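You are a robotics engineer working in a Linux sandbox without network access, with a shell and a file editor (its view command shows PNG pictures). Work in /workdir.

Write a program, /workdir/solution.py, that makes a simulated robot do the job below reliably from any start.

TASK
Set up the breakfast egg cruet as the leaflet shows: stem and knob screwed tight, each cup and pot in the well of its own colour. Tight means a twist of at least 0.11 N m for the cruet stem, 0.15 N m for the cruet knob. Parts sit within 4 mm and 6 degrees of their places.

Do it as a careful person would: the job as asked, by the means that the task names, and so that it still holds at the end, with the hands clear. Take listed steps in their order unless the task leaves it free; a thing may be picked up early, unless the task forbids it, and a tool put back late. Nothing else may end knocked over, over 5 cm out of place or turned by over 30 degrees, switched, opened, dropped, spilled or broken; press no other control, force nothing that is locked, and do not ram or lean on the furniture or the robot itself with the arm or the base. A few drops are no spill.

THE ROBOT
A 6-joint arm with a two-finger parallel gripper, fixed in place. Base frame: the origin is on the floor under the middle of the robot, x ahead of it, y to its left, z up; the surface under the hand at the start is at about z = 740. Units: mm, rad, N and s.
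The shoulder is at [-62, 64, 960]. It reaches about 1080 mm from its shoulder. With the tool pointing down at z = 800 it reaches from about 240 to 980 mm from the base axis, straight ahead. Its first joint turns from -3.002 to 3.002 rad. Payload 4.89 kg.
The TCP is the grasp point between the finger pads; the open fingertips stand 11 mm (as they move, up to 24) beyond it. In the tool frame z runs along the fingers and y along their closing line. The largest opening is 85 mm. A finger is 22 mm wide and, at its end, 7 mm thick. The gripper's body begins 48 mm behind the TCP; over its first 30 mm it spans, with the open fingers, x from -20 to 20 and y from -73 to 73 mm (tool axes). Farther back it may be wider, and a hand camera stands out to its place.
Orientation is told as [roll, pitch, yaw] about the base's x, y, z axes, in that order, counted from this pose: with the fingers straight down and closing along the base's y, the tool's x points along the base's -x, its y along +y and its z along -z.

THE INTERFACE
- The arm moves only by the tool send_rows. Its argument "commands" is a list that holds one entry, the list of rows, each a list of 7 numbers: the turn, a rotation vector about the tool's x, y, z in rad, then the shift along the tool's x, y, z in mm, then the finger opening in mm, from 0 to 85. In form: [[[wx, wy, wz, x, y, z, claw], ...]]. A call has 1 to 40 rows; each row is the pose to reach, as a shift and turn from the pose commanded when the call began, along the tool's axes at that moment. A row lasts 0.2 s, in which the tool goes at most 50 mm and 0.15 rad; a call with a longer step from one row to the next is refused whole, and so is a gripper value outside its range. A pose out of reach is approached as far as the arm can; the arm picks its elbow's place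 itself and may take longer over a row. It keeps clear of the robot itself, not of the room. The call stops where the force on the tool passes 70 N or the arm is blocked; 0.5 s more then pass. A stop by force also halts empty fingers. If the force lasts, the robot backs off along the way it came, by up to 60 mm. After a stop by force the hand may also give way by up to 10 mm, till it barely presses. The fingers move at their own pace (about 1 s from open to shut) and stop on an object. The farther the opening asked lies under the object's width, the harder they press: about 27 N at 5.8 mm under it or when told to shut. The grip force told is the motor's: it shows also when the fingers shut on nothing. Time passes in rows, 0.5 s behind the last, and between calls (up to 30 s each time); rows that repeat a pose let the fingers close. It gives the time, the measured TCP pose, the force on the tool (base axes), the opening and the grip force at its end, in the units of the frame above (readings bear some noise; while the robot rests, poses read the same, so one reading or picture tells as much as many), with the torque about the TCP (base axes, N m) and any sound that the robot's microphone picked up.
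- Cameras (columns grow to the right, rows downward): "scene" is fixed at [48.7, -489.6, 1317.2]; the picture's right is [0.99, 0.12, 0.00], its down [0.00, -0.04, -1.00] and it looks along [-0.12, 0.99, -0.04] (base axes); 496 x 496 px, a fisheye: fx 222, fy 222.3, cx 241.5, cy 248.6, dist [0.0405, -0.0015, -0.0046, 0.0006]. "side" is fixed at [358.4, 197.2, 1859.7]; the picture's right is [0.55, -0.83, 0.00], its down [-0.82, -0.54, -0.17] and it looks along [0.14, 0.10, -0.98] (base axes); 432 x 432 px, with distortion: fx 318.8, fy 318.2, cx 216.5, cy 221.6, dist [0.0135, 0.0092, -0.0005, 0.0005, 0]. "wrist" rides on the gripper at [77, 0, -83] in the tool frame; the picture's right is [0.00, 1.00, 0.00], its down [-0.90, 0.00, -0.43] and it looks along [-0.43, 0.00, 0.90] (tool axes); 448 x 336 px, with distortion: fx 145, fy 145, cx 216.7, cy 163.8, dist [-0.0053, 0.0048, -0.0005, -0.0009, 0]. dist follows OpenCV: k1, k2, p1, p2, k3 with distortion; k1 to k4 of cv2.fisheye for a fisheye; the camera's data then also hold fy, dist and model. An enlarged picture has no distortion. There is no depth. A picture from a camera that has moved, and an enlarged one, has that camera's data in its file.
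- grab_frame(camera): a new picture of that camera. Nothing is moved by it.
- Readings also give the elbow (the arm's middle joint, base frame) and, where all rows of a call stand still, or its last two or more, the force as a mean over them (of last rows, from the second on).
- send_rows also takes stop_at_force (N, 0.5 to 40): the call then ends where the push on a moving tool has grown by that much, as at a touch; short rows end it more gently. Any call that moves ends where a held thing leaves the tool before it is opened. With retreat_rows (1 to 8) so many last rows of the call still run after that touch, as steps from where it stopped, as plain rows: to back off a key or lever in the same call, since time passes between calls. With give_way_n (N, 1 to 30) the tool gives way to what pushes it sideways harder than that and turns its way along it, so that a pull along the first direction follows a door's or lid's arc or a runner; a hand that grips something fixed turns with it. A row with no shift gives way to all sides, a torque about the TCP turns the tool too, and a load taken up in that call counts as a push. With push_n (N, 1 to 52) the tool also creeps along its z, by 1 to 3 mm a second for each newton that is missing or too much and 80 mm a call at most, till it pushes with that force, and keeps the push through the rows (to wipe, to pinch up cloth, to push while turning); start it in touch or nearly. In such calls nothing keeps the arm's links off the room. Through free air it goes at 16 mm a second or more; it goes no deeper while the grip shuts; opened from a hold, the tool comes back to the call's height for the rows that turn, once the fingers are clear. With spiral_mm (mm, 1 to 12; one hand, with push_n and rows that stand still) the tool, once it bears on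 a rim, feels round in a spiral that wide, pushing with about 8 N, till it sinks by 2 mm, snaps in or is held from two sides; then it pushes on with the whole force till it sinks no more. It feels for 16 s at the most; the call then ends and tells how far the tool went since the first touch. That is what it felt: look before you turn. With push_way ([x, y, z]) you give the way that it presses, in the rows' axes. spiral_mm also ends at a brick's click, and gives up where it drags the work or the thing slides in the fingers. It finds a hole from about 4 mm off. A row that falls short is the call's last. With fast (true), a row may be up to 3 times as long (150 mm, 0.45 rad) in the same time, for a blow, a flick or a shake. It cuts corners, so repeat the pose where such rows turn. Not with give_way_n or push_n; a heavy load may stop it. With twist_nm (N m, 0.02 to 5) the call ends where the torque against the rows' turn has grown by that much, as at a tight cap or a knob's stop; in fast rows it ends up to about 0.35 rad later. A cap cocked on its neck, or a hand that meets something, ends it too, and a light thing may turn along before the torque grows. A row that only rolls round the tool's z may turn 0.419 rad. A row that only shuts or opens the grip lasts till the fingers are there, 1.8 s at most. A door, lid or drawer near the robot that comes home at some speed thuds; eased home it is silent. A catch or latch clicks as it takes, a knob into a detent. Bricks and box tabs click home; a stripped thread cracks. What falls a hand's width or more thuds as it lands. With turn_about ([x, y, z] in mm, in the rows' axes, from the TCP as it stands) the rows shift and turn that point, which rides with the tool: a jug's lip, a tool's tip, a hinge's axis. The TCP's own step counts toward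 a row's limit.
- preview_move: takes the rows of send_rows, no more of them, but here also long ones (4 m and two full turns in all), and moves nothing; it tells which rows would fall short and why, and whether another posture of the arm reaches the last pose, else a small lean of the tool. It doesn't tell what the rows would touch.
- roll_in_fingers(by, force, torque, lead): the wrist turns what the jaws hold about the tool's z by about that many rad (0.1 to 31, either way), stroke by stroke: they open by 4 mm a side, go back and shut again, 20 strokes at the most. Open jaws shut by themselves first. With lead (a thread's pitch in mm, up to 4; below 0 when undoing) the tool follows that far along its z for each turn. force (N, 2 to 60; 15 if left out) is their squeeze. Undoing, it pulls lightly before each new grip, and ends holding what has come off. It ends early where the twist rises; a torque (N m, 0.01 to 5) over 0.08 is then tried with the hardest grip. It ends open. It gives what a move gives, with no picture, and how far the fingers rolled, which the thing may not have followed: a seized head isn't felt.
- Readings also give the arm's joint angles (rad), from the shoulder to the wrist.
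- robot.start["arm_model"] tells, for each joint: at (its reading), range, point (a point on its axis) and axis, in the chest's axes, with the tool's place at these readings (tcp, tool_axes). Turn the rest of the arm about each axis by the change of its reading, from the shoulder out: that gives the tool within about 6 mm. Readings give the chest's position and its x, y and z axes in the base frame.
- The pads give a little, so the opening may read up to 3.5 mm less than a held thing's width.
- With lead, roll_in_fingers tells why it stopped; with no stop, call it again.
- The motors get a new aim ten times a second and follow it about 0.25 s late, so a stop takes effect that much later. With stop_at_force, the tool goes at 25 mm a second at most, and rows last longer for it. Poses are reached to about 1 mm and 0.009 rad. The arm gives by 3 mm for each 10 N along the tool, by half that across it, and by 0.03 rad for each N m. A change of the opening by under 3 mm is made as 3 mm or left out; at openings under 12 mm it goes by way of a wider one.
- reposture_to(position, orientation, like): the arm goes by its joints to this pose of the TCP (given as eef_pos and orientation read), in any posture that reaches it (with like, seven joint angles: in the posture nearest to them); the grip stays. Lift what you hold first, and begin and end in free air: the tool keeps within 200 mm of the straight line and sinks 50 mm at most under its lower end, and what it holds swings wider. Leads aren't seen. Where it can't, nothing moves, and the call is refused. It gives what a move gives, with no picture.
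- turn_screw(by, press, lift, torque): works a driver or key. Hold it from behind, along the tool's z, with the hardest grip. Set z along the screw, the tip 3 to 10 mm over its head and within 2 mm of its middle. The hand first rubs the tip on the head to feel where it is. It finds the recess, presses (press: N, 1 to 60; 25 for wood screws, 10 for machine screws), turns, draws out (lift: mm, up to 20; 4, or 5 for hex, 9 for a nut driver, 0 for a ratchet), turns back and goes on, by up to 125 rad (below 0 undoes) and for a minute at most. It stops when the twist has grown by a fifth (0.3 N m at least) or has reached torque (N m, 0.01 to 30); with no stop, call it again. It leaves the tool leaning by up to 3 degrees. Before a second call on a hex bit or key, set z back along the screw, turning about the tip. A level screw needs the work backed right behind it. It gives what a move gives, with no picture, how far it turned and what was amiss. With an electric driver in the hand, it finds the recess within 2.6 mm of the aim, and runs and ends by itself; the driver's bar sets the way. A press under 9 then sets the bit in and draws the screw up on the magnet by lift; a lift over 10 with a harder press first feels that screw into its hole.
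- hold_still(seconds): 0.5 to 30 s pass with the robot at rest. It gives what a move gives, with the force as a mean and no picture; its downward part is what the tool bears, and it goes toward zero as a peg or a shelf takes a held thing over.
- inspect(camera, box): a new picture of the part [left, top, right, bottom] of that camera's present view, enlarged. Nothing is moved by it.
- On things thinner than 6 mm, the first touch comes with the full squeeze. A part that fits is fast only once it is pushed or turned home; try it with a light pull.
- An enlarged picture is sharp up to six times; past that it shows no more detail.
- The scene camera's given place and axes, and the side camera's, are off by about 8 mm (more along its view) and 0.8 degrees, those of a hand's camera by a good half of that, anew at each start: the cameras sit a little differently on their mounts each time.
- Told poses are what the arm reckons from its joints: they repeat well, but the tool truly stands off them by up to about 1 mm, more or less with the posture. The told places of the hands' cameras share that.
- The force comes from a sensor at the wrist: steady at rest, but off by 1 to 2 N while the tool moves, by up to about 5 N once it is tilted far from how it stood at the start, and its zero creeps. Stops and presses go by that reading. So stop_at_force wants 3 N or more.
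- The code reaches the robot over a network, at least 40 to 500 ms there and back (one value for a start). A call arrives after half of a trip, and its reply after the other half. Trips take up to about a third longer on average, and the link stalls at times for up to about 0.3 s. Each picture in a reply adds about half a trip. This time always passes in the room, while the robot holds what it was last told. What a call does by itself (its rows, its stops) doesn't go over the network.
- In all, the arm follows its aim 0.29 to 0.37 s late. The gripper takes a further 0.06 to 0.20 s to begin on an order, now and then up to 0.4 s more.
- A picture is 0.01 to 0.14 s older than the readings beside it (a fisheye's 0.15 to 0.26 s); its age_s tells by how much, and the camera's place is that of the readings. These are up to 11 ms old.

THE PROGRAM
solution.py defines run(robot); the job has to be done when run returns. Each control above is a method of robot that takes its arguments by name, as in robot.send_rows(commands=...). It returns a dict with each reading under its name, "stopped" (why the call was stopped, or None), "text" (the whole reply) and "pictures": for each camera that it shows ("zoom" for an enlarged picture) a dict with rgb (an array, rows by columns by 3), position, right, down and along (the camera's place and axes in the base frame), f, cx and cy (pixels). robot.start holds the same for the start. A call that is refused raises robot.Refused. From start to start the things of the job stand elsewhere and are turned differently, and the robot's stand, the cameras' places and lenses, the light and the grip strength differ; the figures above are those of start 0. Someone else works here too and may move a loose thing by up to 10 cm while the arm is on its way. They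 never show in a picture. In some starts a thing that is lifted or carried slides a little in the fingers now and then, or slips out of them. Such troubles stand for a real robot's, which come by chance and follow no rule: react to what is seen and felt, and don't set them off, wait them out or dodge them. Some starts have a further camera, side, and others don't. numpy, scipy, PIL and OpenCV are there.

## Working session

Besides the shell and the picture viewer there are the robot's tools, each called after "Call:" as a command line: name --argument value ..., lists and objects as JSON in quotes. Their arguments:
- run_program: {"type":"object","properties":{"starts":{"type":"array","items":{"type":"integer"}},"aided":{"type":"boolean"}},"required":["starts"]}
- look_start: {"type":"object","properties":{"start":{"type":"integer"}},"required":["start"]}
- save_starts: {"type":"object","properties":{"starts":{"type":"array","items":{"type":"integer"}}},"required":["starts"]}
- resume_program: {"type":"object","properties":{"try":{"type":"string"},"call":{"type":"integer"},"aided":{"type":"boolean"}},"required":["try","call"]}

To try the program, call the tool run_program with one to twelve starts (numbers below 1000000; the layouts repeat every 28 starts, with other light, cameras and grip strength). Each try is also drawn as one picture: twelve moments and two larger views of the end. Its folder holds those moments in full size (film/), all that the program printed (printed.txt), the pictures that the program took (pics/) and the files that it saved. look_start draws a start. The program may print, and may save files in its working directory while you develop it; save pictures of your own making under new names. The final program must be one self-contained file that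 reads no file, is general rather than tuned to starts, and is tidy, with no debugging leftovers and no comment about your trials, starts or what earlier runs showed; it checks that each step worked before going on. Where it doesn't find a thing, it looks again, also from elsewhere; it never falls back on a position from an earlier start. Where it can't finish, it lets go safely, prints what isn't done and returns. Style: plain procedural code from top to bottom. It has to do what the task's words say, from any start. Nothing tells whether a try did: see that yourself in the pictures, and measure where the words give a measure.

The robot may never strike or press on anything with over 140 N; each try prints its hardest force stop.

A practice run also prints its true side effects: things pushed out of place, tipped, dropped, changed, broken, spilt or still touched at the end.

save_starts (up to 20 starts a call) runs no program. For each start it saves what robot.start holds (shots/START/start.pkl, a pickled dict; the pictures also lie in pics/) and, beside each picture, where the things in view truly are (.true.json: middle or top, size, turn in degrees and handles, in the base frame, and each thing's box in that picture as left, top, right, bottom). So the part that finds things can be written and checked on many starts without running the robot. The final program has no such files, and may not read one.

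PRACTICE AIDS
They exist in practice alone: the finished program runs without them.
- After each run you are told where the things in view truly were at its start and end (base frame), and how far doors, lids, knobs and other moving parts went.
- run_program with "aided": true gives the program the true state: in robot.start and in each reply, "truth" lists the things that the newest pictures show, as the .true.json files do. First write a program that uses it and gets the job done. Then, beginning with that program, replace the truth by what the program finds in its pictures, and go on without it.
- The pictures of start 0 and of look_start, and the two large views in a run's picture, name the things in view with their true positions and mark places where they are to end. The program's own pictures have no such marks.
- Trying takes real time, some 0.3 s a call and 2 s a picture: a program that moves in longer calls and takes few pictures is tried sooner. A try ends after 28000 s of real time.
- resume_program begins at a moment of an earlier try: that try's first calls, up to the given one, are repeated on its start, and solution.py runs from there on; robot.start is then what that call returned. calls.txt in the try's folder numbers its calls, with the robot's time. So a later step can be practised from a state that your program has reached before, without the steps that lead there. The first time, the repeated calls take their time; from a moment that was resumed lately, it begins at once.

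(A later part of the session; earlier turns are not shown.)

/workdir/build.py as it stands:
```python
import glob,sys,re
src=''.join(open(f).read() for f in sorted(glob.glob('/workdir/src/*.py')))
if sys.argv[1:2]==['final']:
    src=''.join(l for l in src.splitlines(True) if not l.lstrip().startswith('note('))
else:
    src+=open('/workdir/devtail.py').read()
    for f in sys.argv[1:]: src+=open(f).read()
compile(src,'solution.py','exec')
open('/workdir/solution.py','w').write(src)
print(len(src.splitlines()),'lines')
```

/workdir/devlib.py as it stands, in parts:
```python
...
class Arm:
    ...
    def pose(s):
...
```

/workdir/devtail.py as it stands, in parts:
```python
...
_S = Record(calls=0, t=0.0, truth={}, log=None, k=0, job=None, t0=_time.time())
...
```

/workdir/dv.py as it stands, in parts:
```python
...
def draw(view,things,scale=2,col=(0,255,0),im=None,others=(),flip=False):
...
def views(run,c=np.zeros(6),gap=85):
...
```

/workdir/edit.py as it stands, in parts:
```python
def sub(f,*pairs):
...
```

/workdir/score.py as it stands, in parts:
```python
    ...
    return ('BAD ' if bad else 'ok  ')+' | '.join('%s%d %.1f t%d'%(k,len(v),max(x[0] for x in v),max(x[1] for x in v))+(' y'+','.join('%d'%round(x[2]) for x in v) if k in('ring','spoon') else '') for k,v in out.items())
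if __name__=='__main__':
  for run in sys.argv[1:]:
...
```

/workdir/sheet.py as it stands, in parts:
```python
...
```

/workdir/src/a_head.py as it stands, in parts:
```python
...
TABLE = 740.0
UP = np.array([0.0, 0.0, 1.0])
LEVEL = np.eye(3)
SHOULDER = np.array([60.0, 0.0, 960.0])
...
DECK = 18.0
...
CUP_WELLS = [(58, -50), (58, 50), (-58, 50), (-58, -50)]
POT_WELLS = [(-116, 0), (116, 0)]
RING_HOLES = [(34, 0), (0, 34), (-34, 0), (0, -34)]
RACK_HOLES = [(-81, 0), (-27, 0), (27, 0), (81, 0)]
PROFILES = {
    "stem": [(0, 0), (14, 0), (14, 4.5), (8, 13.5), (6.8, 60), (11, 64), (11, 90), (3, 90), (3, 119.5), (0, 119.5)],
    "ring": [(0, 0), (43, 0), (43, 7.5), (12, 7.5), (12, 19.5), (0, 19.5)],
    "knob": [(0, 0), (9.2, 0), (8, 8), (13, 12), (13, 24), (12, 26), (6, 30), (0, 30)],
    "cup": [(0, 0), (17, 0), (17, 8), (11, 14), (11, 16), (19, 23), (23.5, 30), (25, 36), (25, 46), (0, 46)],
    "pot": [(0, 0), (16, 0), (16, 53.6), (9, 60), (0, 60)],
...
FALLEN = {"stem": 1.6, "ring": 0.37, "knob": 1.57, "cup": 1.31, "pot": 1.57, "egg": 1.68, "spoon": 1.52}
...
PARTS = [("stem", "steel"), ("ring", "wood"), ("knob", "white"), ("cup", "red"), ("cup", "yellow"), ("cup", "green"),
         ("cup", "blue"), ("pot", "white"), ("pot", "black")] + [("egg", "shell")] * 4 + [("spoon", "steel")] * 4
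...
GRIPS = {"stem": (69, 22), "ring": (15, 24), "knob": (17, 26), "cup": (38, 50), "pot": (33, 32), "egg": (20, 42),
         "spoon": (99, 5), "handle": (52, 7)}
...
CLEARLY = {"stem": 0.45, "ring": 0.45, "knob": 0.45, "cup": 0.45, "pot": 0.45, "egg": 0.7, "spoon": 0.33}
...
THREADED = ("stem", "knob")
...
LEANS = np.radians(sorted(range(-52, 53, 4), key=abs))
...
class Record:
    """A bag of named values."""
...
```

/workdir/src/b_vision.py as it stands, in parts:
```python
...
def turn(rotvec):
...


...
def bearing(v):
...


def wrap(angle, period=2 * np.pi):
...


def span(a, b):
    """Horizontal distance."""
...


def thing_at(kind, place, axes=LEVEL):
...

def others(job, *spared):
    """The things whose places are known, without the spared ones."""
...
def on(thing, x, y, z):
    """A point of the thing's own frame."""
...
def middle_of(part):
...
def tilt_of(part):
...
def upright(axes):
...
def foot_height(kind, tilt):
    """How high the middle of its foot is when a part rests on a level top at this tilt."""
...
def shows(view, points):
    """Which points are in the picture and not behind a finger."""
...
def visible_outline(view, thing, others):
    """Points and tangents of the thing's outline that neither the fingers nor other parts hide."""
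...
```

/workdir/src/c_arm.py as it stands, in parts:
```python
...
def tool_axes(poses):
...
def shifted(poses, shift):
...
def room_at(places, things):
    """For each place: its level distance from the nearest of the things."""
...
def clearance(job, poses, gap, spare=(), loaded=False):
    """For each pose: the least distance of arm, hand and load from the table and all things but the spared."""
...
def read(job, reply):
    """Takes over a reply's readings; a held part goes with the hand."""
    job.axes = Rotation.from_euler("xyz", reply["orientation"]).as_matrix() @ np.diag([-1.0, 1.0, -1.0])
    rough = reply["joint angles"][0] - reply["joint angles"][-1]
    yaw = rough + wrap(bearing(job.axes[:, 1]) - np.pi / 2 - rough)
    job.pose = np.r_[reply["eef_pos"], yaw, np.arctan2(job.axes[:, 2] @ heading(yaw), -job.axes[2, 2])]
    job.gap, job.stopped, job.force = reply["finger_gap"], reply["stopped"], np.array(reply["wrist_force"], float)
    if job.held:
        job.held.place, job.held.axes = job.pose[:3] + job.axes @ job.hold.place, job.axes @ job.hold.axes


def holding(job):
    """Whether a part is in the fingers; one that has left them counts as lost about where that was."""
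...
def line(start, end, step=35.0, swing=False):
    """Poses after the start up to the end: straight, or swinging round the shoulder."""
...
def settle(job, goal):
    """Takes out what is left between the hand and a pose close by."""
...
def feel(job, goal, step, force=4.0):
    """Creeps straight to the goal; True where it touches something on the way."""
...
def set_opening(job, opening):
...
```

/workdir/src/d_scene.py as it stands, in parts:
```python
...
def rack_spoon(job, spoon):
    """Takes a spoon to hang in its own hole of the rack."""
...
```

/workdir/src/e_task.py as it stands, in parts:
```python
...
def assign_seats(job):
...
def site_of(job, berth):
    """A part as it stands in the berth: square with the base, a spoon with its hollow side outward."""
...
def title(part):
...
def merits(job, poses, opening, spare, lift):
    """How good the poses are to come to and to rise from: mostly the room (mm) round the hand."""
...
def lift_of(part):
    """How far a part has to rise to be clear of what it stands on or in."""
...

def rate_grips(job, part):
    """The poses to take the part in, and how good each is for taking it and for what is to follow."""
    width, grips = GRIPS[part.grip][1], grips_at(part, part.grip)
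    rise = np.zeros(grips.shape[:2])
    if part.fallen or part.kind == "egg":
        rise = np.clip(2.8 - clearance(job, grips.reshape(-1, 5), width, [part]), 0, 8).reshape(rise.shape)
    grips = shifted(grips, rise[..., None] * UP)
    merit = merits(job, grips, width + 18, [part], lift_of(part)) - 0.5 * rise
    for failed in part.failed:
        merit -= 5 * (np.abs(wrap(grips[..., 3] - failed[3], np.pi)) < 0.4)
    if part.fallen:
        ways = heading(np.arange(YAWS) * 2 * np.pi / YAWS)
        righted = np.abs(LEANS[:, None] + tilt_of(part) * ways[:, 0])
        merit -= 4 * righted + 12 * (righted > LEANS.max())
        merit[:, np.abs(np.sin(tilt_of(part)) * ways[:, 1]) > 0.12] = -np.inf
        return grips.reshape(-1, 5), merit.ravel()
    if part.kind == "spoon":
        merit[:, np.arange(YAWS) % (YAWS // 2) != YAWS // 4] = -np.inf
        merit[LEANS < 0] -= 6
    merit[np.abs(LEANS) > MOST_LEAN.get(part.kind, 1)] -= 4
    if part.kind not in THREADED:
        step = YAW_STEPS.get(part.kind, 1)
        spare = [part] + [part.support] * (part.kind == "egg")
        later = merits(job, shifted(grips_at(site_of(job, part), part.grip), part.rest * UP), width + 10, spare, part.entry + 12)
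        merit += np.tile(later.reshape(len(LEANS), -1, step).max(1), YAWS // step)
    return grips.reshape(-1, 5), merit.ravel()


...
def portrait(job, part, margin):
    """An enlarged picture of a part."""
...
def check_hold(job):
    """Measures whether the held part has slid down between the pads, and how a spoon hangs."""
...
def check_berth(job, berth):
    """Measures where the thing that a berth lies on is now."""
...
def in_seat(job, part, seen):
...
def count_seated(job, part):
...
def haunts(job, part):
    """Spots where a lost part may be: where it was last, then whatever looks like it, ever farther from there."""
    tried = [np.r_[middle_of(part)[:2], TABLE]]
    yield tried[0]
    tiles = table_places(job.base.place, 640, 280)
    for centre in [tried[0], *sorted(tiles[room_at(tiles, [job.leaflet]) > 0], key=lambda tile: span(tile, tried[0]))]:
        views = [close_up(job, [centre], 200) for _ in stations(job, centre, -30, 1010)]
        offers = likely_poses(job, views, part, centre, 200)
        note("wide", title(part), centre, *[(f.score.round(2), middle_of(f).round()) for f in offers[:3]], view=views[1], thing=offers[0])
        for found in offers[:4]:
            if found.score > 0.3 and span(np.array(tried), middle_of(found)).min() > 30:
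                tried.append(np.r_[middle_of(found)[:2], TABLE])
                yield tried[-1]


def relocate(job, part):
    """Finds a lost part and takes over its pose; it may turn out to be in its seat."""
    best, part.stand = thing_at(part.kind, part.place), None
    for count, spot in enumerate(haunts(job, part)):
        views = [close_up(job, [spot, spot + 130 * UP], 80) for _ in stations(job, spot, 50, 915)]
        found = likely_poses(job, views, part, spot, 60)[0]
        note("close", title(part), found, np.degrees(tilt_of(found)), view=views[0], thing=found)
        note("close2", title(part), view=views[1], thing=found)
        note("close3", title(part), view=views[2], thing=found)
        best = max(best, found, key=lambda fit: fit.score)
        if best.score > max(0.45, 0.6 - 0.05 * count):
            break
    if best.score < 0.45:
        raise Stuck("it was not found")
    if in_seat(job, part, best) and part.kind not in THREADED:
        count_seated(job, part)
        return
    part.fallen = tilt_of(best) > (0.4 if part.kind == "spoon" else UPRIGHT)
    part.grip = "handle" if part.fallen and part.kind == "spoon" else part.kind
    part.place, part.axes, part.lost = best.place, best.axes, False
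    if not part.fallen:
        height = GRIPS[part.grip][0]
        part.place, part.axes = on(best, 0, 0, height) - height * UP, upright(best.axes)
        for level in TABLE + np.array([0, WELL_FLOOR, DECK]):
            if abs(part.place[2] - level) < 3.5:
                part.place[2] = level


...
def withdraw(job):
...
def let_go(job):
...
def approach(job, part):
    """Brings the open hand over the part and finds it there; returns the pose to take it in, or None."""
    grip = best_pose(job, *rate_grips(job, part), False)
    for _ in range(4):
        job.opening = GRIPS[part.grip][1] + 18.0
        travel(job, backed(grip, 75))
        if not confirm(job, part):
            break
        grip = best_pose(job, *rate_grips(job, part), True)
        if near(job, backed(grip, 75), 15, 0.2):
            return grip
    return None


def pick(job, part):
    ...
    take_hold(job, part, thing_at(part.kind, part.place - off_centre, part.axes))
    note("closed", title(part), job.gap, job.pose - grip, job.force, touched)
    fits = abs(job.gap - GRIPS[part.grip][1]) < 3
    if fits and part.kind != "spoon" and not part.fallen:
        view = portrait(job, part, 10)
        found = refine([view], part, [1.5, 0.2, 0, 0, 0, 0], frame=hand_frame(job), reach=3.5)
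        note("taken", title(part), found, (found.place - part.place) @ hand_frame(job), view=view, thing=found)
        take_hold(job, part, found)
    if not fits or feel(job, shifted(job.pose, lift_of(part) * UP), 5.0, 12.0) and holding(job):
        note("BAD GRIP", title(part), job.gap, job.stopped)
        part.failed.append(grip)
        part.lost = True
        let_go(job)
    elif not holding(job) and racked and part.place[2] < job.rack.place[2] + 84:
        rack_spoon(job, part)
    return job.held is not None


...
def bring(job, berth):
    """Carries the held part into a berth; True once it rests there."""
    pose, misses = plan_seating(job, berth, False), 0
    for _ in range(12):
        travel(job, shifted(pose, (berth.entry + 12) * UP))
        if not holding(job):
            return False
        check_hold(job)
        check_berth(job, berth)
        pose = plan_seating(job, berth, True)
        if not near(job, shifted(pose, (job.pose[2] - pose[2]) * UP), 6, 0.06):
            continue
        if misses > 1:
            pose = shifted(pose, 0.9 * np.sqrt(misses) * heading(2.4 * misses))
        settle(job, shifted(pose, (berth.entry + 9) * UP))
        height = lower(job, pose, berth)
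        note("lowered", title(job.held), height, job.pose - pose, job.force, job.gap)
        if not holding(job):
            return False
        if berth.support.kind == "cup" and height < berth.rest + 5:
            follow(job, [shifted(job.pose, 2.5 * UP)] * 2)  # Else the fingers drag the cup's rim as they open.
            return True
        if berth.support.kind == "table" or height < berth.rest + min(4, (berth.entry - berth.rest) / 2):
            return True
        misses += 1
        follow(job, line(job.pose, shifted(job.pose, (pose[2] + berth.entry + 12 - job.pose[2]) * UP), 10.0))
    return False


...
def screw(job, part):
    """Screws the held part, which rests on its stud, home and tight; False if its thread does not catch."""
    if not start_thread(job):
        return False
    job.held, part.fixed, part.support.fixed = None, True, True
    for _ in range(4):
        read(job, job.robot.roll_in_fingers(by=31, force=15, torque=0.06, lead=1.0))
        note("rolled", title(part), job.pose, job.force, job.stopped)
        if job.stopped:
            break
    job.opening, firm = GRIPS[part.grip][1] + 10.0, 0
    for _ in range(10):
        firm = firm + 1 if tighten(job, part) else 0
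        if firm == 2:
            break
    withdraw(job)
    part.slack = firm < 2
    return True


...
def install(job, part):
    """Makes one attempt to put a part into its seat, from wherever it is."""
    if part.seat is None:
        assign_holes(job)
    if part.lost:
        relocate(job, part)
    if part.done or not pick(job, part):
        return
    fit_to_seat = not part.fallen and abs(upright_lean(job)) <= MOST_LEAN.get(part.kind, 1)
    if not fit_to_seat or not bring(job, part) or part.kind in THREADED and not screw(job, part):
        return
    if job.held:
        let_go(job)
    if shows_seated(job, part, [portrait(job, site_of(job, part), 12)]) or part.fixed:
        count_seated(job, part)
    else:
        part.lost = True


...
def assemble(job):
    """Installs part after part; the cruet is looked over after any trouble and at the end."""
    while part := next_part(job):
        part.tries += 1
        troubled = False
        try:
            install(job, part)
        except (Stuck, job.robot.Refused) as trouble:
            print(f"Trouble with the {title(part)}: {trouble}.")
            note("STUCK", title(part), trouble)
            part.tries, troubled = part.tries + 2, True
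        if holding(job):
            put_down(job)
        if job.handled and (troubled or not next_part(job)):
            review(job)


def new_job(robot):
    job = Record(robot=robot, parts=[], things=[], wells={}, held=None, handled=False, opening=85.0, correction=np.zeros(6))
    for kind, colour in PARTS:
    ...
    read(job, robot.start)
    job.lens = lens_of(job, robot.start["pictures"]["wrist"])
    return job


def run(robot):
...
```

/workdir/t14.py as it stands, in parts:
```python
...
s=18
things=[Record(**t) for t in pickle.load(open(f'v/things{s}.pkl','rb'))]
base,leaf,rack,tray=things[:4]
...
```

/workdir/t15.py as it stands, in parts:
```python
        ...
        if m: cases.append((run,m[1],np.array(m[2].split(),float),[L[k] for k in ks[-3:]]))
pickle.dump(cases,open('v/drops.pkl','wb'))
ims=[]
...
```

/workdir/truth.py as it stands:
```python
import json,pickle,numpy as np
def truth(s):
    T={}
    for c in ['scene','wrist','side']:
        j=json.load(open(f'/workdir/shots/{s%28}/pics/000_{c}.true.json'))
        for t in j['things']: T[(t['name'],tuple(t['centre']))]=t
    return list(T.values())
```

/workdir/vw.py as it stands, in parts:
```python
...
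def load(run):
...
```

```bash
cd /workdir && cat > /tmp/e2.py <<'EOF'
from edit import *
sub('e',
('''        merit -= 5 * (np.abs(wrap(grips[..., 3] - failed[3], np.pi)) < 0.4)
''','''        merit -= 5 * (np.abs(wrap(grips[..., 3] - failed[3], np.pi)) < 0.4) * (span(grips, failed) < 40)
'''),
('''    if not fits or feel(job, shifted(job.pose, lift_of(part) * UP), 5.0, 12.0) and holding(job):
        note("BAD GRIP", title(part), job.gap, job.stopped)
        part.failed.append(grip)
        part.lost = True
        let_go(job)
    elif not holding(job) and racked and part.place[2] < job.rack.place[2] + 84:
''','''    grip = job.pose
    if not fits or feel(job, shifted(grip, lift_of(part) * UP), 5.0, 12.0) and "force" in str(job.stopped):
        note("BAD GRIP", title(part), job.gap, job.stopped)
        settle(job, grip)
        part.lost, part.failed = True, part.failed + [grip]
        let_go(job)
    elif not holding(job) and racked:
'''),
('''        if not holding(job):
            return False
        check_hold(job)
        check_berth(job, berth)
''','''        if holding(job):
            check_hold(job)
            check_berth(job, berth)
        if not holding(job):
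            return False
'''),
("job.held, part.fixed, part.support.fixed = None, True, True","job.held, part.slack, part.fixed, part.support.fixed = None, True, True, True"),
('''        if firm == 2:
            break
    withdraw(job)
    part.slack = firm < 2
''','''        if firm == 2:
            part.slack = False
            break
    withdraw(job)
'''),
("if shows_seated(job, part, [portrait(job, site_of(job, part), 12)]) or part.fixed:","if part.fixed or shows_seated(job, part, [portrait(job, site_of(job, part), 12)]):"),
('''        found = likely_poses(job, views, part, spot, 60)[0]
''','''        if part.kind not in THREADED and span(spot, site_of(job, part).place) < 50 and shows_seated(job, part, views):
            count_seated(job, part)
            return
        found = likely_poses(job, views, part, spot, 60)[0]
'''),
)
EOF
PYTHONPATH=/workdir python3 /tmp/e2.py
cat > mock.py <<'EOF'
"""kinematic mock: control flow and planning with perfect sight, with random drops"""
import dv,sys,traceback
from dv import *
G=dv.__dict__
LOG=[]
def note(*a,**k):
    if a[0] in ('STUCK','STOPPED','BAD GRIP','LOST'): LOG.append(' '.join(str(x) for x in a[:3 if a[0]=='STUCK' else 2])[:70])
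G['note']=note
class Robot:
    class Refused(Exception): pass
    def __init__(s,pose): s.p=pose[:3].copy(); s.R=tool_axes(pose); s.yaw=pose[3]; s.gap=85; s.held=None; s.rows=0
    def reply(s,stopped=None):
        yaw=s.yaw+wrap(bearing(s.R[:,1])-np.pi/2-s.yaw); s.yaw=yaw
        return {'eef_pos':s.p.copy(),'orientation':Rotation.from_matrix(s.R@np.diag([-1.,1,-1])).as_euler('xyz'),'joint angles':[yaw,0],'finger_gap':s.gap,'stopped':stopped,'wrist_force':[0,0,0]}
    def hold_still(s,seconds): return s.reply()
    def roll_in_fingers(s,**k):
        t=s.held; s.held=None; s.gap=35; st=site_of(s.job,t.part); t.place,t.axes=st.place,st.axes; return s.reply('twist')
    def drop(s):
        t=s.held; s.held=None; s.gap=0; k=t.kind
        for _ in range(200):
            tilt=FALLEN[k]*(rng.random()<.75 or k=='spoon')*(k!='ring'); ax=turn(rng.uniform(0,7)*UP)@turn([0,tilt,0])@turn(np.pi/2*UP)
            c=np.r_[t.place[:2]+rng.normal(0,45+_,2),TABLE]; q=thing_at(k,c+foot_height(k,tilt)*UP,ax)
            pts=np.array([on(q,0,0,h) for h in np.linspace(0,116 if k=='spoon' else PROFILES[k][-1][1],6)]); r=max(PROFILES[k])[0]
            oth=[o.true if hasattr(o,'true') else o for o in s.job.things if o is not t.part]
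            if room_at(pts,oth).min()>r+1: break
            b=np.abs((pts-s.job.base.place)@s.job.base.axes)
            if b[:,0].max()<125 and b[:,1].max()<70 and room_at(pts,[o for o in oth if o.kind!='base']).min()>r+1: q.place[2]+=DECK; break
        t.place,t.axes=q.place,q.axes; LOG.append('[drop %s t%.0f r%.0f z%.0f room %.0f]'%(k,np.degrees(tilt),span(c,SHOULDER),q.place[2],room_at(pts,[o for o in oth if o.kind!='base' or q.place[2]<TABLE+foot_height(k,tilt)+1]).min()-r))
    def send_rows(s,commands,stop_at_force=None,twist_nm=None):
        if twist_nm: return s.reply('the torque grew')
        p0,R0=s.p.copy(),s.R.copy(); assert len(commands[0])<=40
        for row in commands[0]:
            s.rows+=1
            p,R=p0+R0@row[3:6],R0@turn(np.array(row[:3]))
            assert np.linalg.norm(p-s.p)<=50 and Rotation.from_matrix(s.R.T@R).magnitude()<=.15,('step',np.linalg.norm(p-s.p),Rotation.from_matrix(s.R.T@R).magnitude())
            assert 0<=row[6]<=85
            t=s.held
            if t and stop_at_force:
                foot=p+R@t.rel[0]; st=site_of(s.job,t.part); floor=TABLE+foot_height(t.kind,tilt_of(t))
                if span(foot,st.place)<5 and t.kind!='spoon':
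                    floor=st.place[2]+t.part.rest
                    if t.kind in THREADED and t.place[2]<floor-.5 and p[2]>s.p[2]: return s.reply('force')
                if foot[2]<floor and p[2]<s.p[2]: return s.reply('force')
            s.p,s.R=p,R; s.reply()
            if t:
                t.place,t.axes=p+R@t.rel[0],R@t.rel[1]
                if row[6]>1:
                    s.held=None; st=site_of(s.job,t.part)
                    if span(t.place,st.place)<5: t.place,t.axes=st.place,st.axes
                    elif t.kind=='spoon' and tilt_of(t)<.2: t.place=on(s.job.rack,*t.part.home)
                    elif tilt_of(t)<.2: t.place[2]=TABLE; t.axes=upright(t.axes)
                elif not stop_at_force and not t.dropped and t.place[2]>800 and rng.random()<P: t.dropped=True; s.drop(); return s.reply('left')
            if not s.held:
                s.gap=row[6]
                if row[6]==0:
                    pad=p+R[:,2]*18
                    for q in s.job.parts:
                        t=q.true
                        if not q.fixed and np.linalg.norm(on(t,0,0,GRIPS[q.grip][0])-pad)<14: s.held=t; s.gap=GRIPS[q.grip][1]; t.rel=((t.place-p)@R,R.T@t.axes)
                        elif q.fixed and q.kind in THREADED and np.linalg.norm(on(t,0,0,GRIPS[q.grip][0])-pad)<14: s.gap=GRIPS[q.grip][1]
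        return s.reply()
def same(thing,score=.9): r=Record(**vars(thing)); r.score=score; return r
def confirm_(job,part):
    if np.linalg.norm(part.true.place-part.place)>9: part.lost=True; return False
    return True
G.update(look=lambda *a:None,refine=lambda v,t,*a,**k:same(t),search=lambda v,k,p,t,*a:thing_at(k,p[len(p)//2],t[len(t)//2]),confirm=confirm_,
  likely_poses=lambda job,v,part,c,r:[same(thing_at(part.kind,part.true.place,part.true.axes),.9 if span(middle_of(part.true),c)<r else .1)],
  shows_seated=lambda job,part,v:in_seat(job,part,part.true))
P=float(sys.argv[1])
for seed in map(int,sys.argv[2:]):
    s=seed%28; rng=np.random.default_rng(seed); LOG.clear(); t0=time.time()
    things=[Record(**{**t,'lost':False}) for t in pickle.load(open(f'v/things{s}.pkl','rb'))]
    base,leaf,rack,tray=things[:4]
    if rack.axes[:,1]@(rack.place-SHOULDER)<0: rack.axes=turn(np.pi*UP)@rack.axes
    robot=Robot(np.r_[base.place[:2]*.8,1150,bearing(base.place),0]); robot.start={**robot.reply(),'pictures':{'wrist':0}}
    G['lens_of']=lambda *a:Record(eye=np.array([77,0,-83.]),axes=LEVEL,f=145,centre=np.array([216,163]))
    def survey_(job):
        robot.job=job; job.base,job.leaflet,job.rack=base,leaf,rack; job.things=things[:4]+job.parts; pool=things[4:]
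        job.wells=dict(zip(('red','yellow','green','blue','white','black'),CUP_WELLS+POT_WELLS))
        for p in job.parts[:-4]:
            t=[t for t in pool if t.kind==p.kind and t.colour==p.colour][0]; pool.remove(t); p.place,p.lost=np.r_[t.place[:2],TABLE],False
        for p,h in zip(job.parts[-4:],RACK_HOLES): p.home,p.axes=(*h,14),rack.axes; rack_spoon(job,p)
        for p in job.parts: p.true=thing_at(p.kind,p.place,p.axes); p.true.part=p; p.true.dropped=False
        job.footprints=np.float32([t.place[:2] for t in job.things])
    G['survey']=survey_
    try: run(robot)
    except Exception: traceback.print_exc()
    print(seed,' '.join(l for l in LOG if not l.startswith('LOST')),'tries',[p.tries for p in robot.job.parts],'rows',robot.rows,'%.0fs'%(time.time()-t0),flush=True)
EOF
export OMP_NUM_THREADS=1 OPENBLAS_NUM_THREADS=1; (timeout 500 python3 mock.py 0 0 6 > /tmp/m1.txt 2>&1 &); timeout 500 python3 mock.py 0.06 1 2 > /tmp/m2.txt 2>&1; cat /tmp/m1.txt /tmp/m2.txt
```

```text
Traceback (most recent call last):
  File "/workdir/mock.py", line 86, in <module>
    try: run(robot)
         ~~~^^^^^^^
  File "solution_src", line 1516, in run
  File "solution_src", line 1489, in assemble
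  File "solution_src", line 1460, in install
  File "solution_src", line 1249, in relocate
  File "solution_src", line 1239, in haunts
AttributeError: 'float' object has no attribute 'round'
1 [drop stem t0 r784 z740 room 4] [drop ring t0 r604 z758 room 26] tries [2, 2, 0, 0, 0, 0, 0, 0, 0, 0, 0, 0, 0, 0, 0, 0, 0] rows 481 4s
Traceback (most recent call last):
  File "/workdir/mock.py", line 86, in <module>
    try: run(robot)
         ~~~^^^^^^^
  File "solution_src", line 1516, in run
  File "solution_src", line 1489, in assemble
  File "solution_src", line 1460, in install
  File "solution_src", line 1249, in relocate
  File "solution_src", line 1239, in haunts
AttributeError: 'float' object has no attribute 'round'
2 [drop stem t0 r684 z740 room 32] [drop ring t0 r723 z758 room 53] tries [2, 2, 0, 0, 0, 0, 0, 0, 0, 0, 0, 0, 0, 0, 0, 0, 0] rows 534 4s
```

```bash
cd /workdir && sed -i 's/(f.score.round(2), middle_of(f).round())/(round(float(f.score), 2), middle_of(f).round())/' src/e_task.py; export OMP_NUM_THREADS=1 OPENBLAS_NUM_THREADS=1; cat /tmp/m1.txt; (timeout 500 python3 mock.py 0.06 3 4 5 > /tmp/m1.txt 2>&1 &); timeout 500 python3 mock.py 0.06 1 2 6 > /tmp/m2.txt 2>&1; sleep 10; cat /tmp/m1.txt /tmp/m2.txt
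```

```text
Trouble with the red cup: the hand has no room there.
Trouble with the red cup: the hand has no room there.
Trouble with the red cup: the hand has no room there.
Trouble with the yellow cup: the hand has no room there.
Trouble with the yellow cup: the hand has no room there.
Trouble with the yellow cup: the hand has no room there.
Not done: red cup, yellow cup, egg, egg.
3 [drop stem t0 r576 z758 room 88] [drop ring t0 r874 z740 room 28] [drop knob t0 r537 z758 room 8] [drop cup t75 r676 z756 room 1] STUCK red cup the hand has no room there STUCK red cup the hand has no room there STUCK red cup the hand has no room there [drop cup t75 r284 z756 room 48] STUCK yellow cup the hand has no room there STUCK yellow cup the hand has no room there STUCK yellow cup the hand has no room there [drop cup t0 r845 z740 room 66] [drop pot t90 r590 z756 room 23] [drop egg t0 r659 z740 room 10] [drop egg t96 r697 z764 room 13] [drop spoon t87 r621 z743 room 18] [drop spoon t87 r434 z743 room 3] [drop spoon t87 r526 z743 room 25] tries [2, 2, 3, 10, 10, 1, 2, 1, 4, 2, 3, 0, 0, 1, 3, 3, 3] rows 5429 151s
Trouble with the spoon: the hand has no room there.
Trouble with the spoon: the hand has no room there.
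Trouble with the spoon: the hand has no room there.
Not done: spoon.
4 [drop ring t0 r610 z758 room 33] [drop knob t90 r578 z771 room 4] [drop cup t75 r624 z756 room 23] [drop cup t0 r563 z740 room 81] [drop cup t0 r587 z740 room 127] [drop pot t0 r647 z758 room 40] [drop egg t96 r423 z764 room 1] [drop egg t96 r509 z764 room 18] [drop egg t96 r665 z764 room 25] [drop egg t96 r781 z764 room 52] [drop spoon t87 r796 z743 room 6] [drop spoon t87 r483 z743 room 17] STUCK spoon the hand has no room there STUCK spoon the hand has no room there STUCK spoon the hand has no room there [drop spoon t87 r664 z743 room 5] tries [1, 2, 3, 1, 3, 2, 2, 1, 2, 4, 3, 3, 3, 4, 10, 1, 3] rows 6516 98s
Trouble with the yellow cup: there is no clear way for the arm.
Trouble with the spoon: the hand has no room there.
Trouble with the spoon: the hand has no room there.
Trouble with the spoon: the hand has no room there.
Not done: spoon.
1 [drop stem t0 r784 z740 room 4] [drop ring t0 r604 z758 room 26] [drop knob t90 r517 z771 room 19] [drop cup t75 r738 z756 room 18] [drop cup t75 r358 z756 room 60] STUCK yellow cup there is no clear way for the arm [drop cup t0 r423 z740 room 15] [drop cup t75 r693 z756 room 20] [drop pot t90 r348 z756 room 194] [drop pot t90 r532 z756 room 143] [drop egg t0 r747 z740 room 39] [drop egg t0 r541 z758 room 12] [drop egg t96 r907 z764 room 72] [drop egg t96 r737 z764 room 20] [drop spoon t87 r747 z743 room 9] STUCK spoon the hand has no room there STUCK spoon the hand has no room there STUCK spoon the hand has no room there [drop spoon t87 r711 z743 room 5] [drop spoon t87 r442 z743 room 6] tries [2, 2, 3, 4, 6, 2, 3, 4, 3, 2, 2, 4, 4, 10, 3, 3, 1] rows 7250 152s
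Trouble with the black pot: the hand has no room there.
Trouble with the black pot: the hand has no room there.
Trouble with the black pot: the hand has no room there.
Trouble with the spoon: the hand has no room there.
Trouble with the spoon: the hand has no room there.
Trouble with the spoon: the hand has no room there.
Not done: black pot, spoon.
2 [drop stem t0 r684 z740 room 32] [drop ring t0 r723 z758 room 53] [drop knob t0 r604 z740 room 5] [drop cup t75 r403 z756 room 46] [drop cup t75 r600 z756 room 27] [drop cup t75 r918 z756 room 27] [drop pot t0 r582 z740 room 103] [drop pot t90 r848 z756 room 2] STUCK black pot the hand has no room there STUCK black pot the hand has no room there STUCK black pot the hand has no room there [drop egg t0 r491 z740 room 27] [drop egg t96 r765 z764 room 48] [drop egg t96 r448 z764 room 7] [drop egg t96 r821 z764 room 60] [drop spoon t87 r932 z743 room 38] STUCK spoon the hand has no room there STUCK spoon the hand has no room there STUCK spoon the hand has no room there [drop spoon t87 r632 z743 room 95] [drop spoon t87 r439 z743 room 42] tries [2, 2, 2, 3, 3, 4, 1, 2, 10, 2, 3, 4, 4, 10, 1, 3, 3] rows 6867 97s
Trouble with the knob: the hand has no room there.
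Trouble with the knob: the hand has no room there.
Trouble with the knob: the hand has no room there.
Trouble with the spoon: the hand has no room there.
Trouble with the spoon: the hand has no room there.
Trouble with the spoon: the hand has no room there.
Not done: knob, spoon.
6 [drop stem t0 r639 z740 room 37] [drop ring t0 r750 z740 room 8] [drop knob t90 r773 z753 room 10] STUCK knob the hand has no room there STUCK knob the hand has no room there STUCK knob the hand has no room there [drop cup t75 r549 z774 room 20] [drop cup t0 r571 z740 room 47] [drop pot t90 r582 z756 room 66] [drop egg t96 r418 z764 room 81] [drop spoon t87 r813 z743 room 27] STUCK spoon the hand has no room there STUCK spoon the hand has no room there STUCK spoon the hand has no room there [drop spoon t87 r712 z743 room 35] [drop spoon t87 r691 z743 room 49] tries [2, 2, 10, 1, 4, 1, 2, 3, 1, 1, 1, 3, 1, 10, 3, 3, 1] rows 4366 83s
```

```bash
cd /workdir && cat > t18.py <<'EOF'
"""feasibility of grips on randomly fallen parts"""
from dv import *
import dv
def layout(s):
    things=[Record(**{**t,'lost':False}) for t in pickle.load(open(f'v/things{s}.pkl','rb'))]
    base,leaf,rack,tray=things[:4]
    if rack.axes[:,1]@(rack.place-SHOULDER)<0: rack.axes=turn(np.pi*UP)@rack.axes
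    job=Record(parts=[Record(kind=k,colour=c,grip=k,place=SHOULDER,axes=LEVEL,score=0.,stand=None,lost=True,fallen=False,done=False,fixed=False,slack=False,tries=0,failed=[]) for k,c in PARTS],held=None,opening=85,base=base,rack=rack,leaflet=leaf,pose=np.r_[base.place[:2],1150,bearing(base.place),0])
    job.things=things[:4]+job.parts; pool=things[4:]
    job.wells=dict(zip(('red','yellow','green','blue','white','black'),CUP_WELLS+POT_WELLS))
    for p in job.parts[:-4]:
        t=[t for t in pool if t.kind==p.kind and t.colour==p.colour][0]; pool.remove(t); p.place,p.lost=np.r_[t.place[:2],TABLE],False
    for p,h in zip(job.parts[-4:],RACK_HOLES): p.home,p.axes=(*h,14),rack.axes; rack_spoon(job,p)
    job.footprints=np.float32([t.place[:2] for t in job.things]); assign_seats(job)
    for p,h in zip(job.parts[-4:],RING_HOLES): p.seat=(*h,-62)
    return job
def case(seed):
    rng=np.random.default_rng(seed); job=layout(seed%28); n=rng.integers(17); part=job.parts[n]; k=part.kind
    for p in job.parts[:n]: count_seated(job,p)
    src=part.place+rng.random()*(site_of(job,part).place-part.place)
    for _ in range(300):
        tilt=FALLEN[k]*(rng.random()<.75 or k=='spoon')*(k!='ring'); ax=turn(rng.uniform(0,7)*UP)@turn([0,tilt,0])@turn(np.pi/2*UP)
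        c=np.r_[src[:2]+rng.normal(0,35+_/2,2),TABLE]; q=thing_at(k,c+foot_height(k,tilt)*UP,ax)
        pts=np.array([on(q,0,0,h) for h in np.linspace(0,116 if k=='spoon' else PROFILES[k][-1][1],6)]); r=max(PROFILES[k])[0]
        oth=others(job,part); room=room_at(pts,oth).min()-r
        if room>0: break
        b=np.abs((pts-job.base.place)@job.base.axes); room=room_at(pts,[o for o in oth if o.kind!='base']).min()-r
        if b[:,0].max()<125 and b[:,1].max()<70 and room>0: q.place[2]+=DECK; break
    part.place,part.axes,part.fallen,part.stand=q.place,q.axes,tilt>0,None; part.grip='handle' if k=='spoon' else k
    return job,part,room
if __name__=='__main__':
  bad=0
  for seed in range(int(sys.argv[1]),int(sys.argv[2])):
    job,part,room=case(seed); g,m=rate_grips(job,part); i=m.argmax(); w=GRIPS[part.grip][1]
    if m[i]<-25:
        bad+=1; print(seed,part.kind,'t%.0f r%.0f z%.0f room %.0f'%(np.degrees(tilt_of(part)),span(part.place,SHOULDER),part.place[2],room),'merit %.0f lean %.0f'%(m[i],np.degrees(g[i,4])),[clearance(job,g[i:i+1],w+o,[part]).round(1)[0].item() for o in (18,10,6)],flush=True)
  print('bad',bad)
EOF
export OMP_NUM_THREADS=1 OPENBLAS_NUM_THREADS=1; (python3 t18.py 0 150 > /tmp/m1.txt 2>&1 &); python3 t18.py 150 300; sleep 15; cat /tmp/m1.txt
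```

```text
165 egg t96 r615 z764 room 4 merit -89 lean 8 [-9.1, -10.1, -8.6]
170 spoon t87 r692 z743 room 0 merit -83 lean 0 [-8.5, -8.6, -8.7]
172 cup t75 r464 z774 room 16 merit -29 lean 52 [-1.7, 0.9, 1.6]
182 spoon t87 r818 z743 room 12 merit -57 lean -32 [-3.4, -3.3, -3.3]
183 spoon t87 r627 z743 room 2 merit -69 lean -48 [-4.1, -3.1, -1.6]
219 knob t90 r846 z753 room 4 merit -35 lean 16 [-0.9, 0.7, 1.7]
241 pot t90 r799 z756 room 2 merit -49 lean 52 [-1.4, -0.2, 0.5]
252 spoon t87 r606 z743 room 2 merit -62 lean -24 [-3.9, -2.9, -2.9]
271 spoon t87 r626 z743 room 8 merit -62 lean 52 [-6.5, -3.8, -2.8]
288 cup t75 r722 z756 room 3 merit -109 lean 52 [-14.4, -12.0, -11.5]
bad 10
0 spoon t87 r651 z743 room 19 merit -56 lean 52 [-5.5, -5.6, -5.6]
10 spoon t87 r732 z743 room 38 merit -46 lean 16 [-2.1, -2.3, -2.3]
13 spoon t87 r540 z743 room 4 merit -61 lean 0 [-4.8, -2.9, -2.8]
39 spoon t87 r787 z743 room 4 merit -84 lean 52 [-10.1, -6.7, -6.7]
41 egg t0 r388 z758 room 1 merit -35 lean 12 [-4.5, -4.8, -4.9]
48 knob t90 r737 z753 room 8 merit -42 lean 40 [-3.5, -1.7, -1.5]
52 spoon t87 r724 z743 room 23 merit -31 lean 40 [1.4, 2.2, 2.2]
58 pot t90 r719 z774 room 2 merit -111 lean -44 [-14.1, -13.2, -13.2]
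62 pot t0 r601 z758 room 2 merit -40 lean 52 [-4.2, -4.5, -4.3]
67 spoon t87 r894 z743 room 2 merit -100 lean 8 [-11.0, -11.0, -11.0]
68 pot t90 r712 z756 room 2 merit -42 lean -28 [-1.3, -2.8, -3.1]
75 egg t96 r924 z764 room 11 merit -inf lean 0 [2.4, 1.7, 2.4]
86 spoon t87 r786 z743 room 2 merit -94 lean 36 [-12.0, -12.0, -12.0]
93 spoon t87 r614 z743 room 2 merit -52 lean 44 [-1.9, 1.7, 2.9]
99 spoon t87 r623 z743 room 17 merit -47 lean -44 [-3.6, -2.1, -2.1]
108 stem t92 r658 z754 room 13 merit -27 lean 52 [-0.6, 0.1, 1.3]
124 spoon t87 r621 z743 room 9 merit -47 lean 8 [-2.4, -1.0, -1.0]
143 spoon t87 r637 z743 room 6 merit -54 lean 40 [-2.5, 1.2, 2.8]
146 spoon t87 r706 z743 room 25 merit -78 lean 12 [-7.5, -5.5, -4.5]
bad 19
```

```bash
cd /workdir && cat > /tmp/e3.py <<'EOF'
from edit import *
sub('e',
('''def rate_grips(''','''def opening_for(part):
    """The opening to come over a part with; a fallen one often lies close beside something."""
    return GRIPS[part.grip][1] + (11.0 if part.fallen else 18.0)


def rate_grips('''),
("merit = merits(job, grips, width + 18, [part], lift_of(part)) - 0.5 * rise","merit = merits(job, grips, opening_for(part), [part], lift_of(part)) - 0.5 * rise"),
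("        merit -= 4 * righted + 12 * (righted > LEANS.max())\n","        merit += 12 * (righted <= LEANS.max()) + 4 * (np.pi / 2 - righted)\n"),
("        job.opening = GRIPS[part.grip][1] + 18.0\n","        job.opening = opening_for(part)\n"),
)
EOF
PYTHONPATH=/workdir python3 /tmp/e3.py
cat > t16.py <<'EOF'
from vw import *
cv2.setNumThreads(1)
cases=pickle.load(open('v/drops.pkl','rb'))
HALF={"spoon":58,"cup":23,"ring":10,"egg":27.7,"pot":30}
for i in map(int,sys.argv[2:]):
    run,name,at,rs=cases[i]; kind=name.split()[-1]; t0=time.time()
    part=Record(**vars(thing_at(kind,at)),colour=name.split()[0] if ' ' in name else {'stem':'steel','ring':'wood','knob':'white','egg':'shell','spoon':'steel'}[kind])
    things=[Record(**vars(t),lost=False) for t in rs[0].things]
    job=Record(things=things,parts=[t for t in things if t.kind in PROFILES],base=things[0]); views=[r.view for r in rs]
    part.support,part.seat=things[0],(0,0,18)
    offers=likely_poses(job,views,part,np.r_[at[:2],TABLE],190); f=offers[0]
    rival=[o.score for o in offers if np.linalg.norm(middle_of(o)-middle_of(f))>12]
    T=[t for r in rs for t in r.truth if t['name'].endswith(kind)]; e=''
    if T and kind in HALF:
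        mid=on(f,0,0,HALF[kind]); t=min(T,key=lambda t:np.linalg.norm(mid-t['centre'])); e='%s tilt %d'%(t['centre']-mid,t['tilt'])
    print(i,name,'%.2f rival %.2f'%(f.score,max(rival+[0])),f.place.round(),'tilt %.0f'%np.degrees(tilt_of(f)),'|',e,'%.0fs'%(time.time()-t0),flush=True)
    k=int(np.argmax([shows(v,visible_outline(v,f,())[0]).sum() for v in views]))
    im=draw(views[k],[f],1,flip=True); cv2.putText(im,'%d %s %.2f'%(i,name,f.score),(4,24),0,.9,(0,255,255),2); cv2.imwrite(f'v/drop{i}.png',im)
EOF
python3 - <<'EOF'
import re
s=open('/workdir/dv.py').read()
print('SimpleNamespace' in s)
EOF
export OMP_NUM_THREADS=1 OPENBLAS_NUM_THREADS=1; (python3 t16.py a $(seq 0 2 39) > /tmp/m1.txt 2>&1 &); timeout 570 python3 t16.py a $(seq 1 2 39) > /tmp/m2.txt 2>&1; cat /tmp/m1.txt /tmp/m2.txt | sort -n
```

```text
False
0 knob 0.87 rival 0.43 [426. 274. 758.] tilt 0 |  7s
1 white pot 0.83 rival 0.60 [251. 462. 755.] tilt 90 | [ 0.24 -0.25  0.84] tilt 90 7s
2 ring 0.88 rival 0.13 [889. 211. 738.] tilt 0 | [0.2  0.69 1.63] tilt 0 3s
3 spoon 0.43 rival 0.42 [374. 649. 742.] tilt 91 | [17.28 28.27 71.25] tilt 0 11s
4 stem 0.46 rival 0.31 [501.  69. 751.] tilt 93 |  12s
5 red cup 0.56 rival 0.26 [531. 240. 773.] tilt 77 | [0.31 0.47 2.82] tilt 75 9s
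6 ring 0.70 rival 0.27 [447. 214. 752.] tilt 19 | [ 0.84 -0.03  1.58] tilt 18 5s
7 egg 0.88 rival 0.28 [547. 135. 783.] tilt 97 | [-0.03  0.04 -0.45] tilt 96 12s
8 white pot 0.75 rival 0.41 [308. 370. 755.] tilt 89 | [-0.06 -0.24  0.74] tilt 90 7s
9 spoon 0.73 rival 0.51 [470. 523. 741.] tilt 86 | [ 0.64 -0.39  0.46] tilt 87 11s
10 red cup 0.58 rival 0.31 [332. 334. 739.] tilt 2 | [-1.43  0.3   0.55] tilt 0 9s
11 spoon 0.73 rival 0.55 [430. 597. 742.] tilt 91 | [-1.11 -1.17  4.36] tilt 87 11s
12 egg 0.47 rival 0.42 [693.  97. 770.] tilt 97 | [107.12 -43.1   14.43] tilt 96 9s
13 knob 0.07 rival 0.02 [784. 155. 740.] tilt 2 |  7s
14 white pot 0.75 rival 0.05 [240. 500. 740.] tilt 0 | [-0.28  0.24  0.34] tilt 0 6s
15 red cup 0.49 rival 0.03 [551. 118. 756.] tilt 76 | [-0.79  0.41  2.13] tilt 75 9s
16 egg 0.53 rival 0.51 [ 630. -371.  759.] tilt 5 | [-2.89 -5.38 -5.7 ] tilt 111 9s
17 stem 0.21 rival 0.19 [ 556. -196.  758.] tilt 92 |  14s
18 white pot 0.80 rival 0.19 [659. 142. 758.] tilt 92 | [-0.5   0.78 -0.41] tilt 90 7s
19 ring 0.79 rival 0.37 [ 728. -173.  739.] tilt 0 | [0.1  1.66 0.75] tilt 0 4s
20 stem 0.62 rival 0.26 [781. 162. 759.] tilt 0 |  13s
21 spoon 0.71 rival 0.44 [452. 338. 759.] tilt 86 | [-1.24 -0.79  0.81] tilt 87 14s
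22 ring 0.72 rival 0.47 [686. 159. 776.] tilt 23 | [-1.33  0.25  0.63] tilt 24 5s
23 red cup 0.67 rival 0.32 [338. 439. 738.] tilt 1 | [-0.13 -1.24  2.04] tilt 0 9s
24 egg 0.34 rival 0.29 [603. 231. 737.] tilt 4 | [-8.7  75.53 39.14] tilt 0 12s
25 stem 0.49 rival 0.30 [630. 299. 754.] tilt 98 |  16s
26 ring 0.85 rival 0.41 [698. 323. 755.] tilt 22 | [ 0.11 -0.38  0.41] tilt 22 5s
27 white pot 0.78 rival 0.42 [595. 778. 755.] tilt 89 | [-0.48 -0.3   0.64] tilt 90 8s
28 egg 0.97 rival 0.45 [691. 102. 740.] tilt 2 | [-0.01  0.23  0.15] tilt 0 9s
29 knob 0.86 rival 0.37 [572. 111. 753.] tilt 89 |  7s
30 stem 0.56 rival 0.22 [804.  66. 760.] tilt 1 |  13s
31 white pot 0.90 rival 0.21 [402. 530. 739.] tilt 0 | [-0.15 -0.22  0.89] tilt 0 7s
32 red cup 0.48 rival 0.17 [538. 318. 753.] tilt 74 | [-2.57 -1.54  4.04] tilt 75 9s
33 egg 0.63 rival 0.37 [535. 235. 799.] tilt 96 | [0.07 0.7  8.  ] tilt 0 12s
34 ring 0.86 rival 0.39 [985. 171. 739.] tilt 0 | [-1.17  0.34  1.32] tilt 0 3s
35 knob 0.87 rival 0.52 [505. 277. 760.] tilt 0 |  7s
36 white pot 0.85 rival 0.42 [551. 556. 755.] tilt 88 | [-0.24 -1.09 -0.3 ] tilt 90 7s
37 ring 0.81 rival 0.19 [892. 250. 738.] tilt 1 | [-0.78 -0.53  1.94] tilt 0 4s
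38 spoon 0.71 rival 0.50 [318. 685. 740.] tilt 84 | [-0.12 -0.81 -0.47] tilt 87 11s
39 red cup 0.77 rival 0.49 [503. 274. 786.] tilt 3 | [-0.18  0.47  1.64] tilt 0 9s
```

```bash
cd /workdir && cat > /tmp/e4.py <<'EOF'
from edit import *
sub('e',
('''    best, part.stand = thing_at(part.kind, part.place), None
''','''    best, clear, part.stand = thing_at(part.kind, part.place), max(0.43, CLEARLY[part.kind]), None
'''),
('''        if best.score > max(0.45, 0.6 - 0.05 * count):
            break
    if best.score < 0.45:
''','''        if best.score > clear + max(0.0, 0.12 - 0.05 * count):
            break
    if best.score < clear:
'''))
EOF
PYTHONPATH=/workdir python3 /tmp/e4.py
cat > dev_inject.py <<'EOF'


# drops made by opening the fingers, to test the recovery
_follow, _plan, _DROPS = follow, {}, 4


def follow(job, poses, **options):
    part = job.held
    if part and job.opening == 0 and abs(job.gap - GRIPS[part.grip][1]) < 3:
        if not _plan:
            rng = _S.rng = np.random.default_rng(int(abs(job.base.place[0]) * 100))
            for k in rng.permutation(17)[:_DROPS]:
                _plan[k] = rng.choice(["lift", "travel", "lower"], p=[0.2, 0.7, 0.1])
            note("plan", str(_plan))
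        k = job.parts.index(part)
        phase = {12.0: "lift", 4.0: "lower", None: "travel"}[options.get("stop_at_force")]
        if _plan.get(k) == phase and (phase != "travel" or len(poses) > 8 and len(poses) != 45):
            _plan[k] = None
            n = int(_S.rng.uniform(0.3 if phase == "lift" else 0.05, 0.95 if phase != "lower" else 0.4) * len(poses))
            if n > 10:
                _follow(job, poses[:n - 10], **options)
            batch = np.array(poses[max(0, n - 10):n + (3 if phase == "travel" else 1)])
            rows = np.c_[Rotation.from_matrix(job.axes.T @ tool_axes(batch)).as_rotvec(), (batch[:, :3] - job.pose[:3]) @ job.axes, np.zeros(len(batch))]
            if phase == "travel":
                rows[-3:, 6] = GRIPS[part.grip][1] + 16.0
            read(job, job.robot.send_rows(commands=[rows.tolist()], **options))
            if phase != "travel":
                set_opening(job, GRIPS[part.grip][1] + 10)
                _follow(job, line(job.pose, shifted(job.pose, 45 * UP), 10.0))
            read(job, job.robot.hold_still(seconds=1.0))
            set_opening(job, 0)
            note("INJECTED", phase, title(part), part.place, job.gap)
            job.stopped = "the held thing left the tool"
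            return False
    return _follow(job, poses, **options)
EOF
python3 build.py dev_inject.py; export OMP_NUM_THREADS=1; timeout 300 python3 mock.py 0.01 9
```

```text
1642 lines
Trouble with the knob: the hand has no room there.
Trouble with the knob: the hand has no room there.
Trouble with the knob: the hand has no room there.
Not done: knob.
9 [drop stem t0 r555 z740 room 11] [drop knob t90 r769 z753 room 2] STUCK knob the hand has no room there STUCK knob the hand has no room there STUCK knob the hand has no room there [drop egg t96 r340 z764 room 38] [drop spoon t87 r676 z743 room 56] tries [2, 1, 10, 1, 1, 1, 1, 1, 1, 1, 1, 3, 1, 1, 3, 1, 1] rows 3156 67s
```

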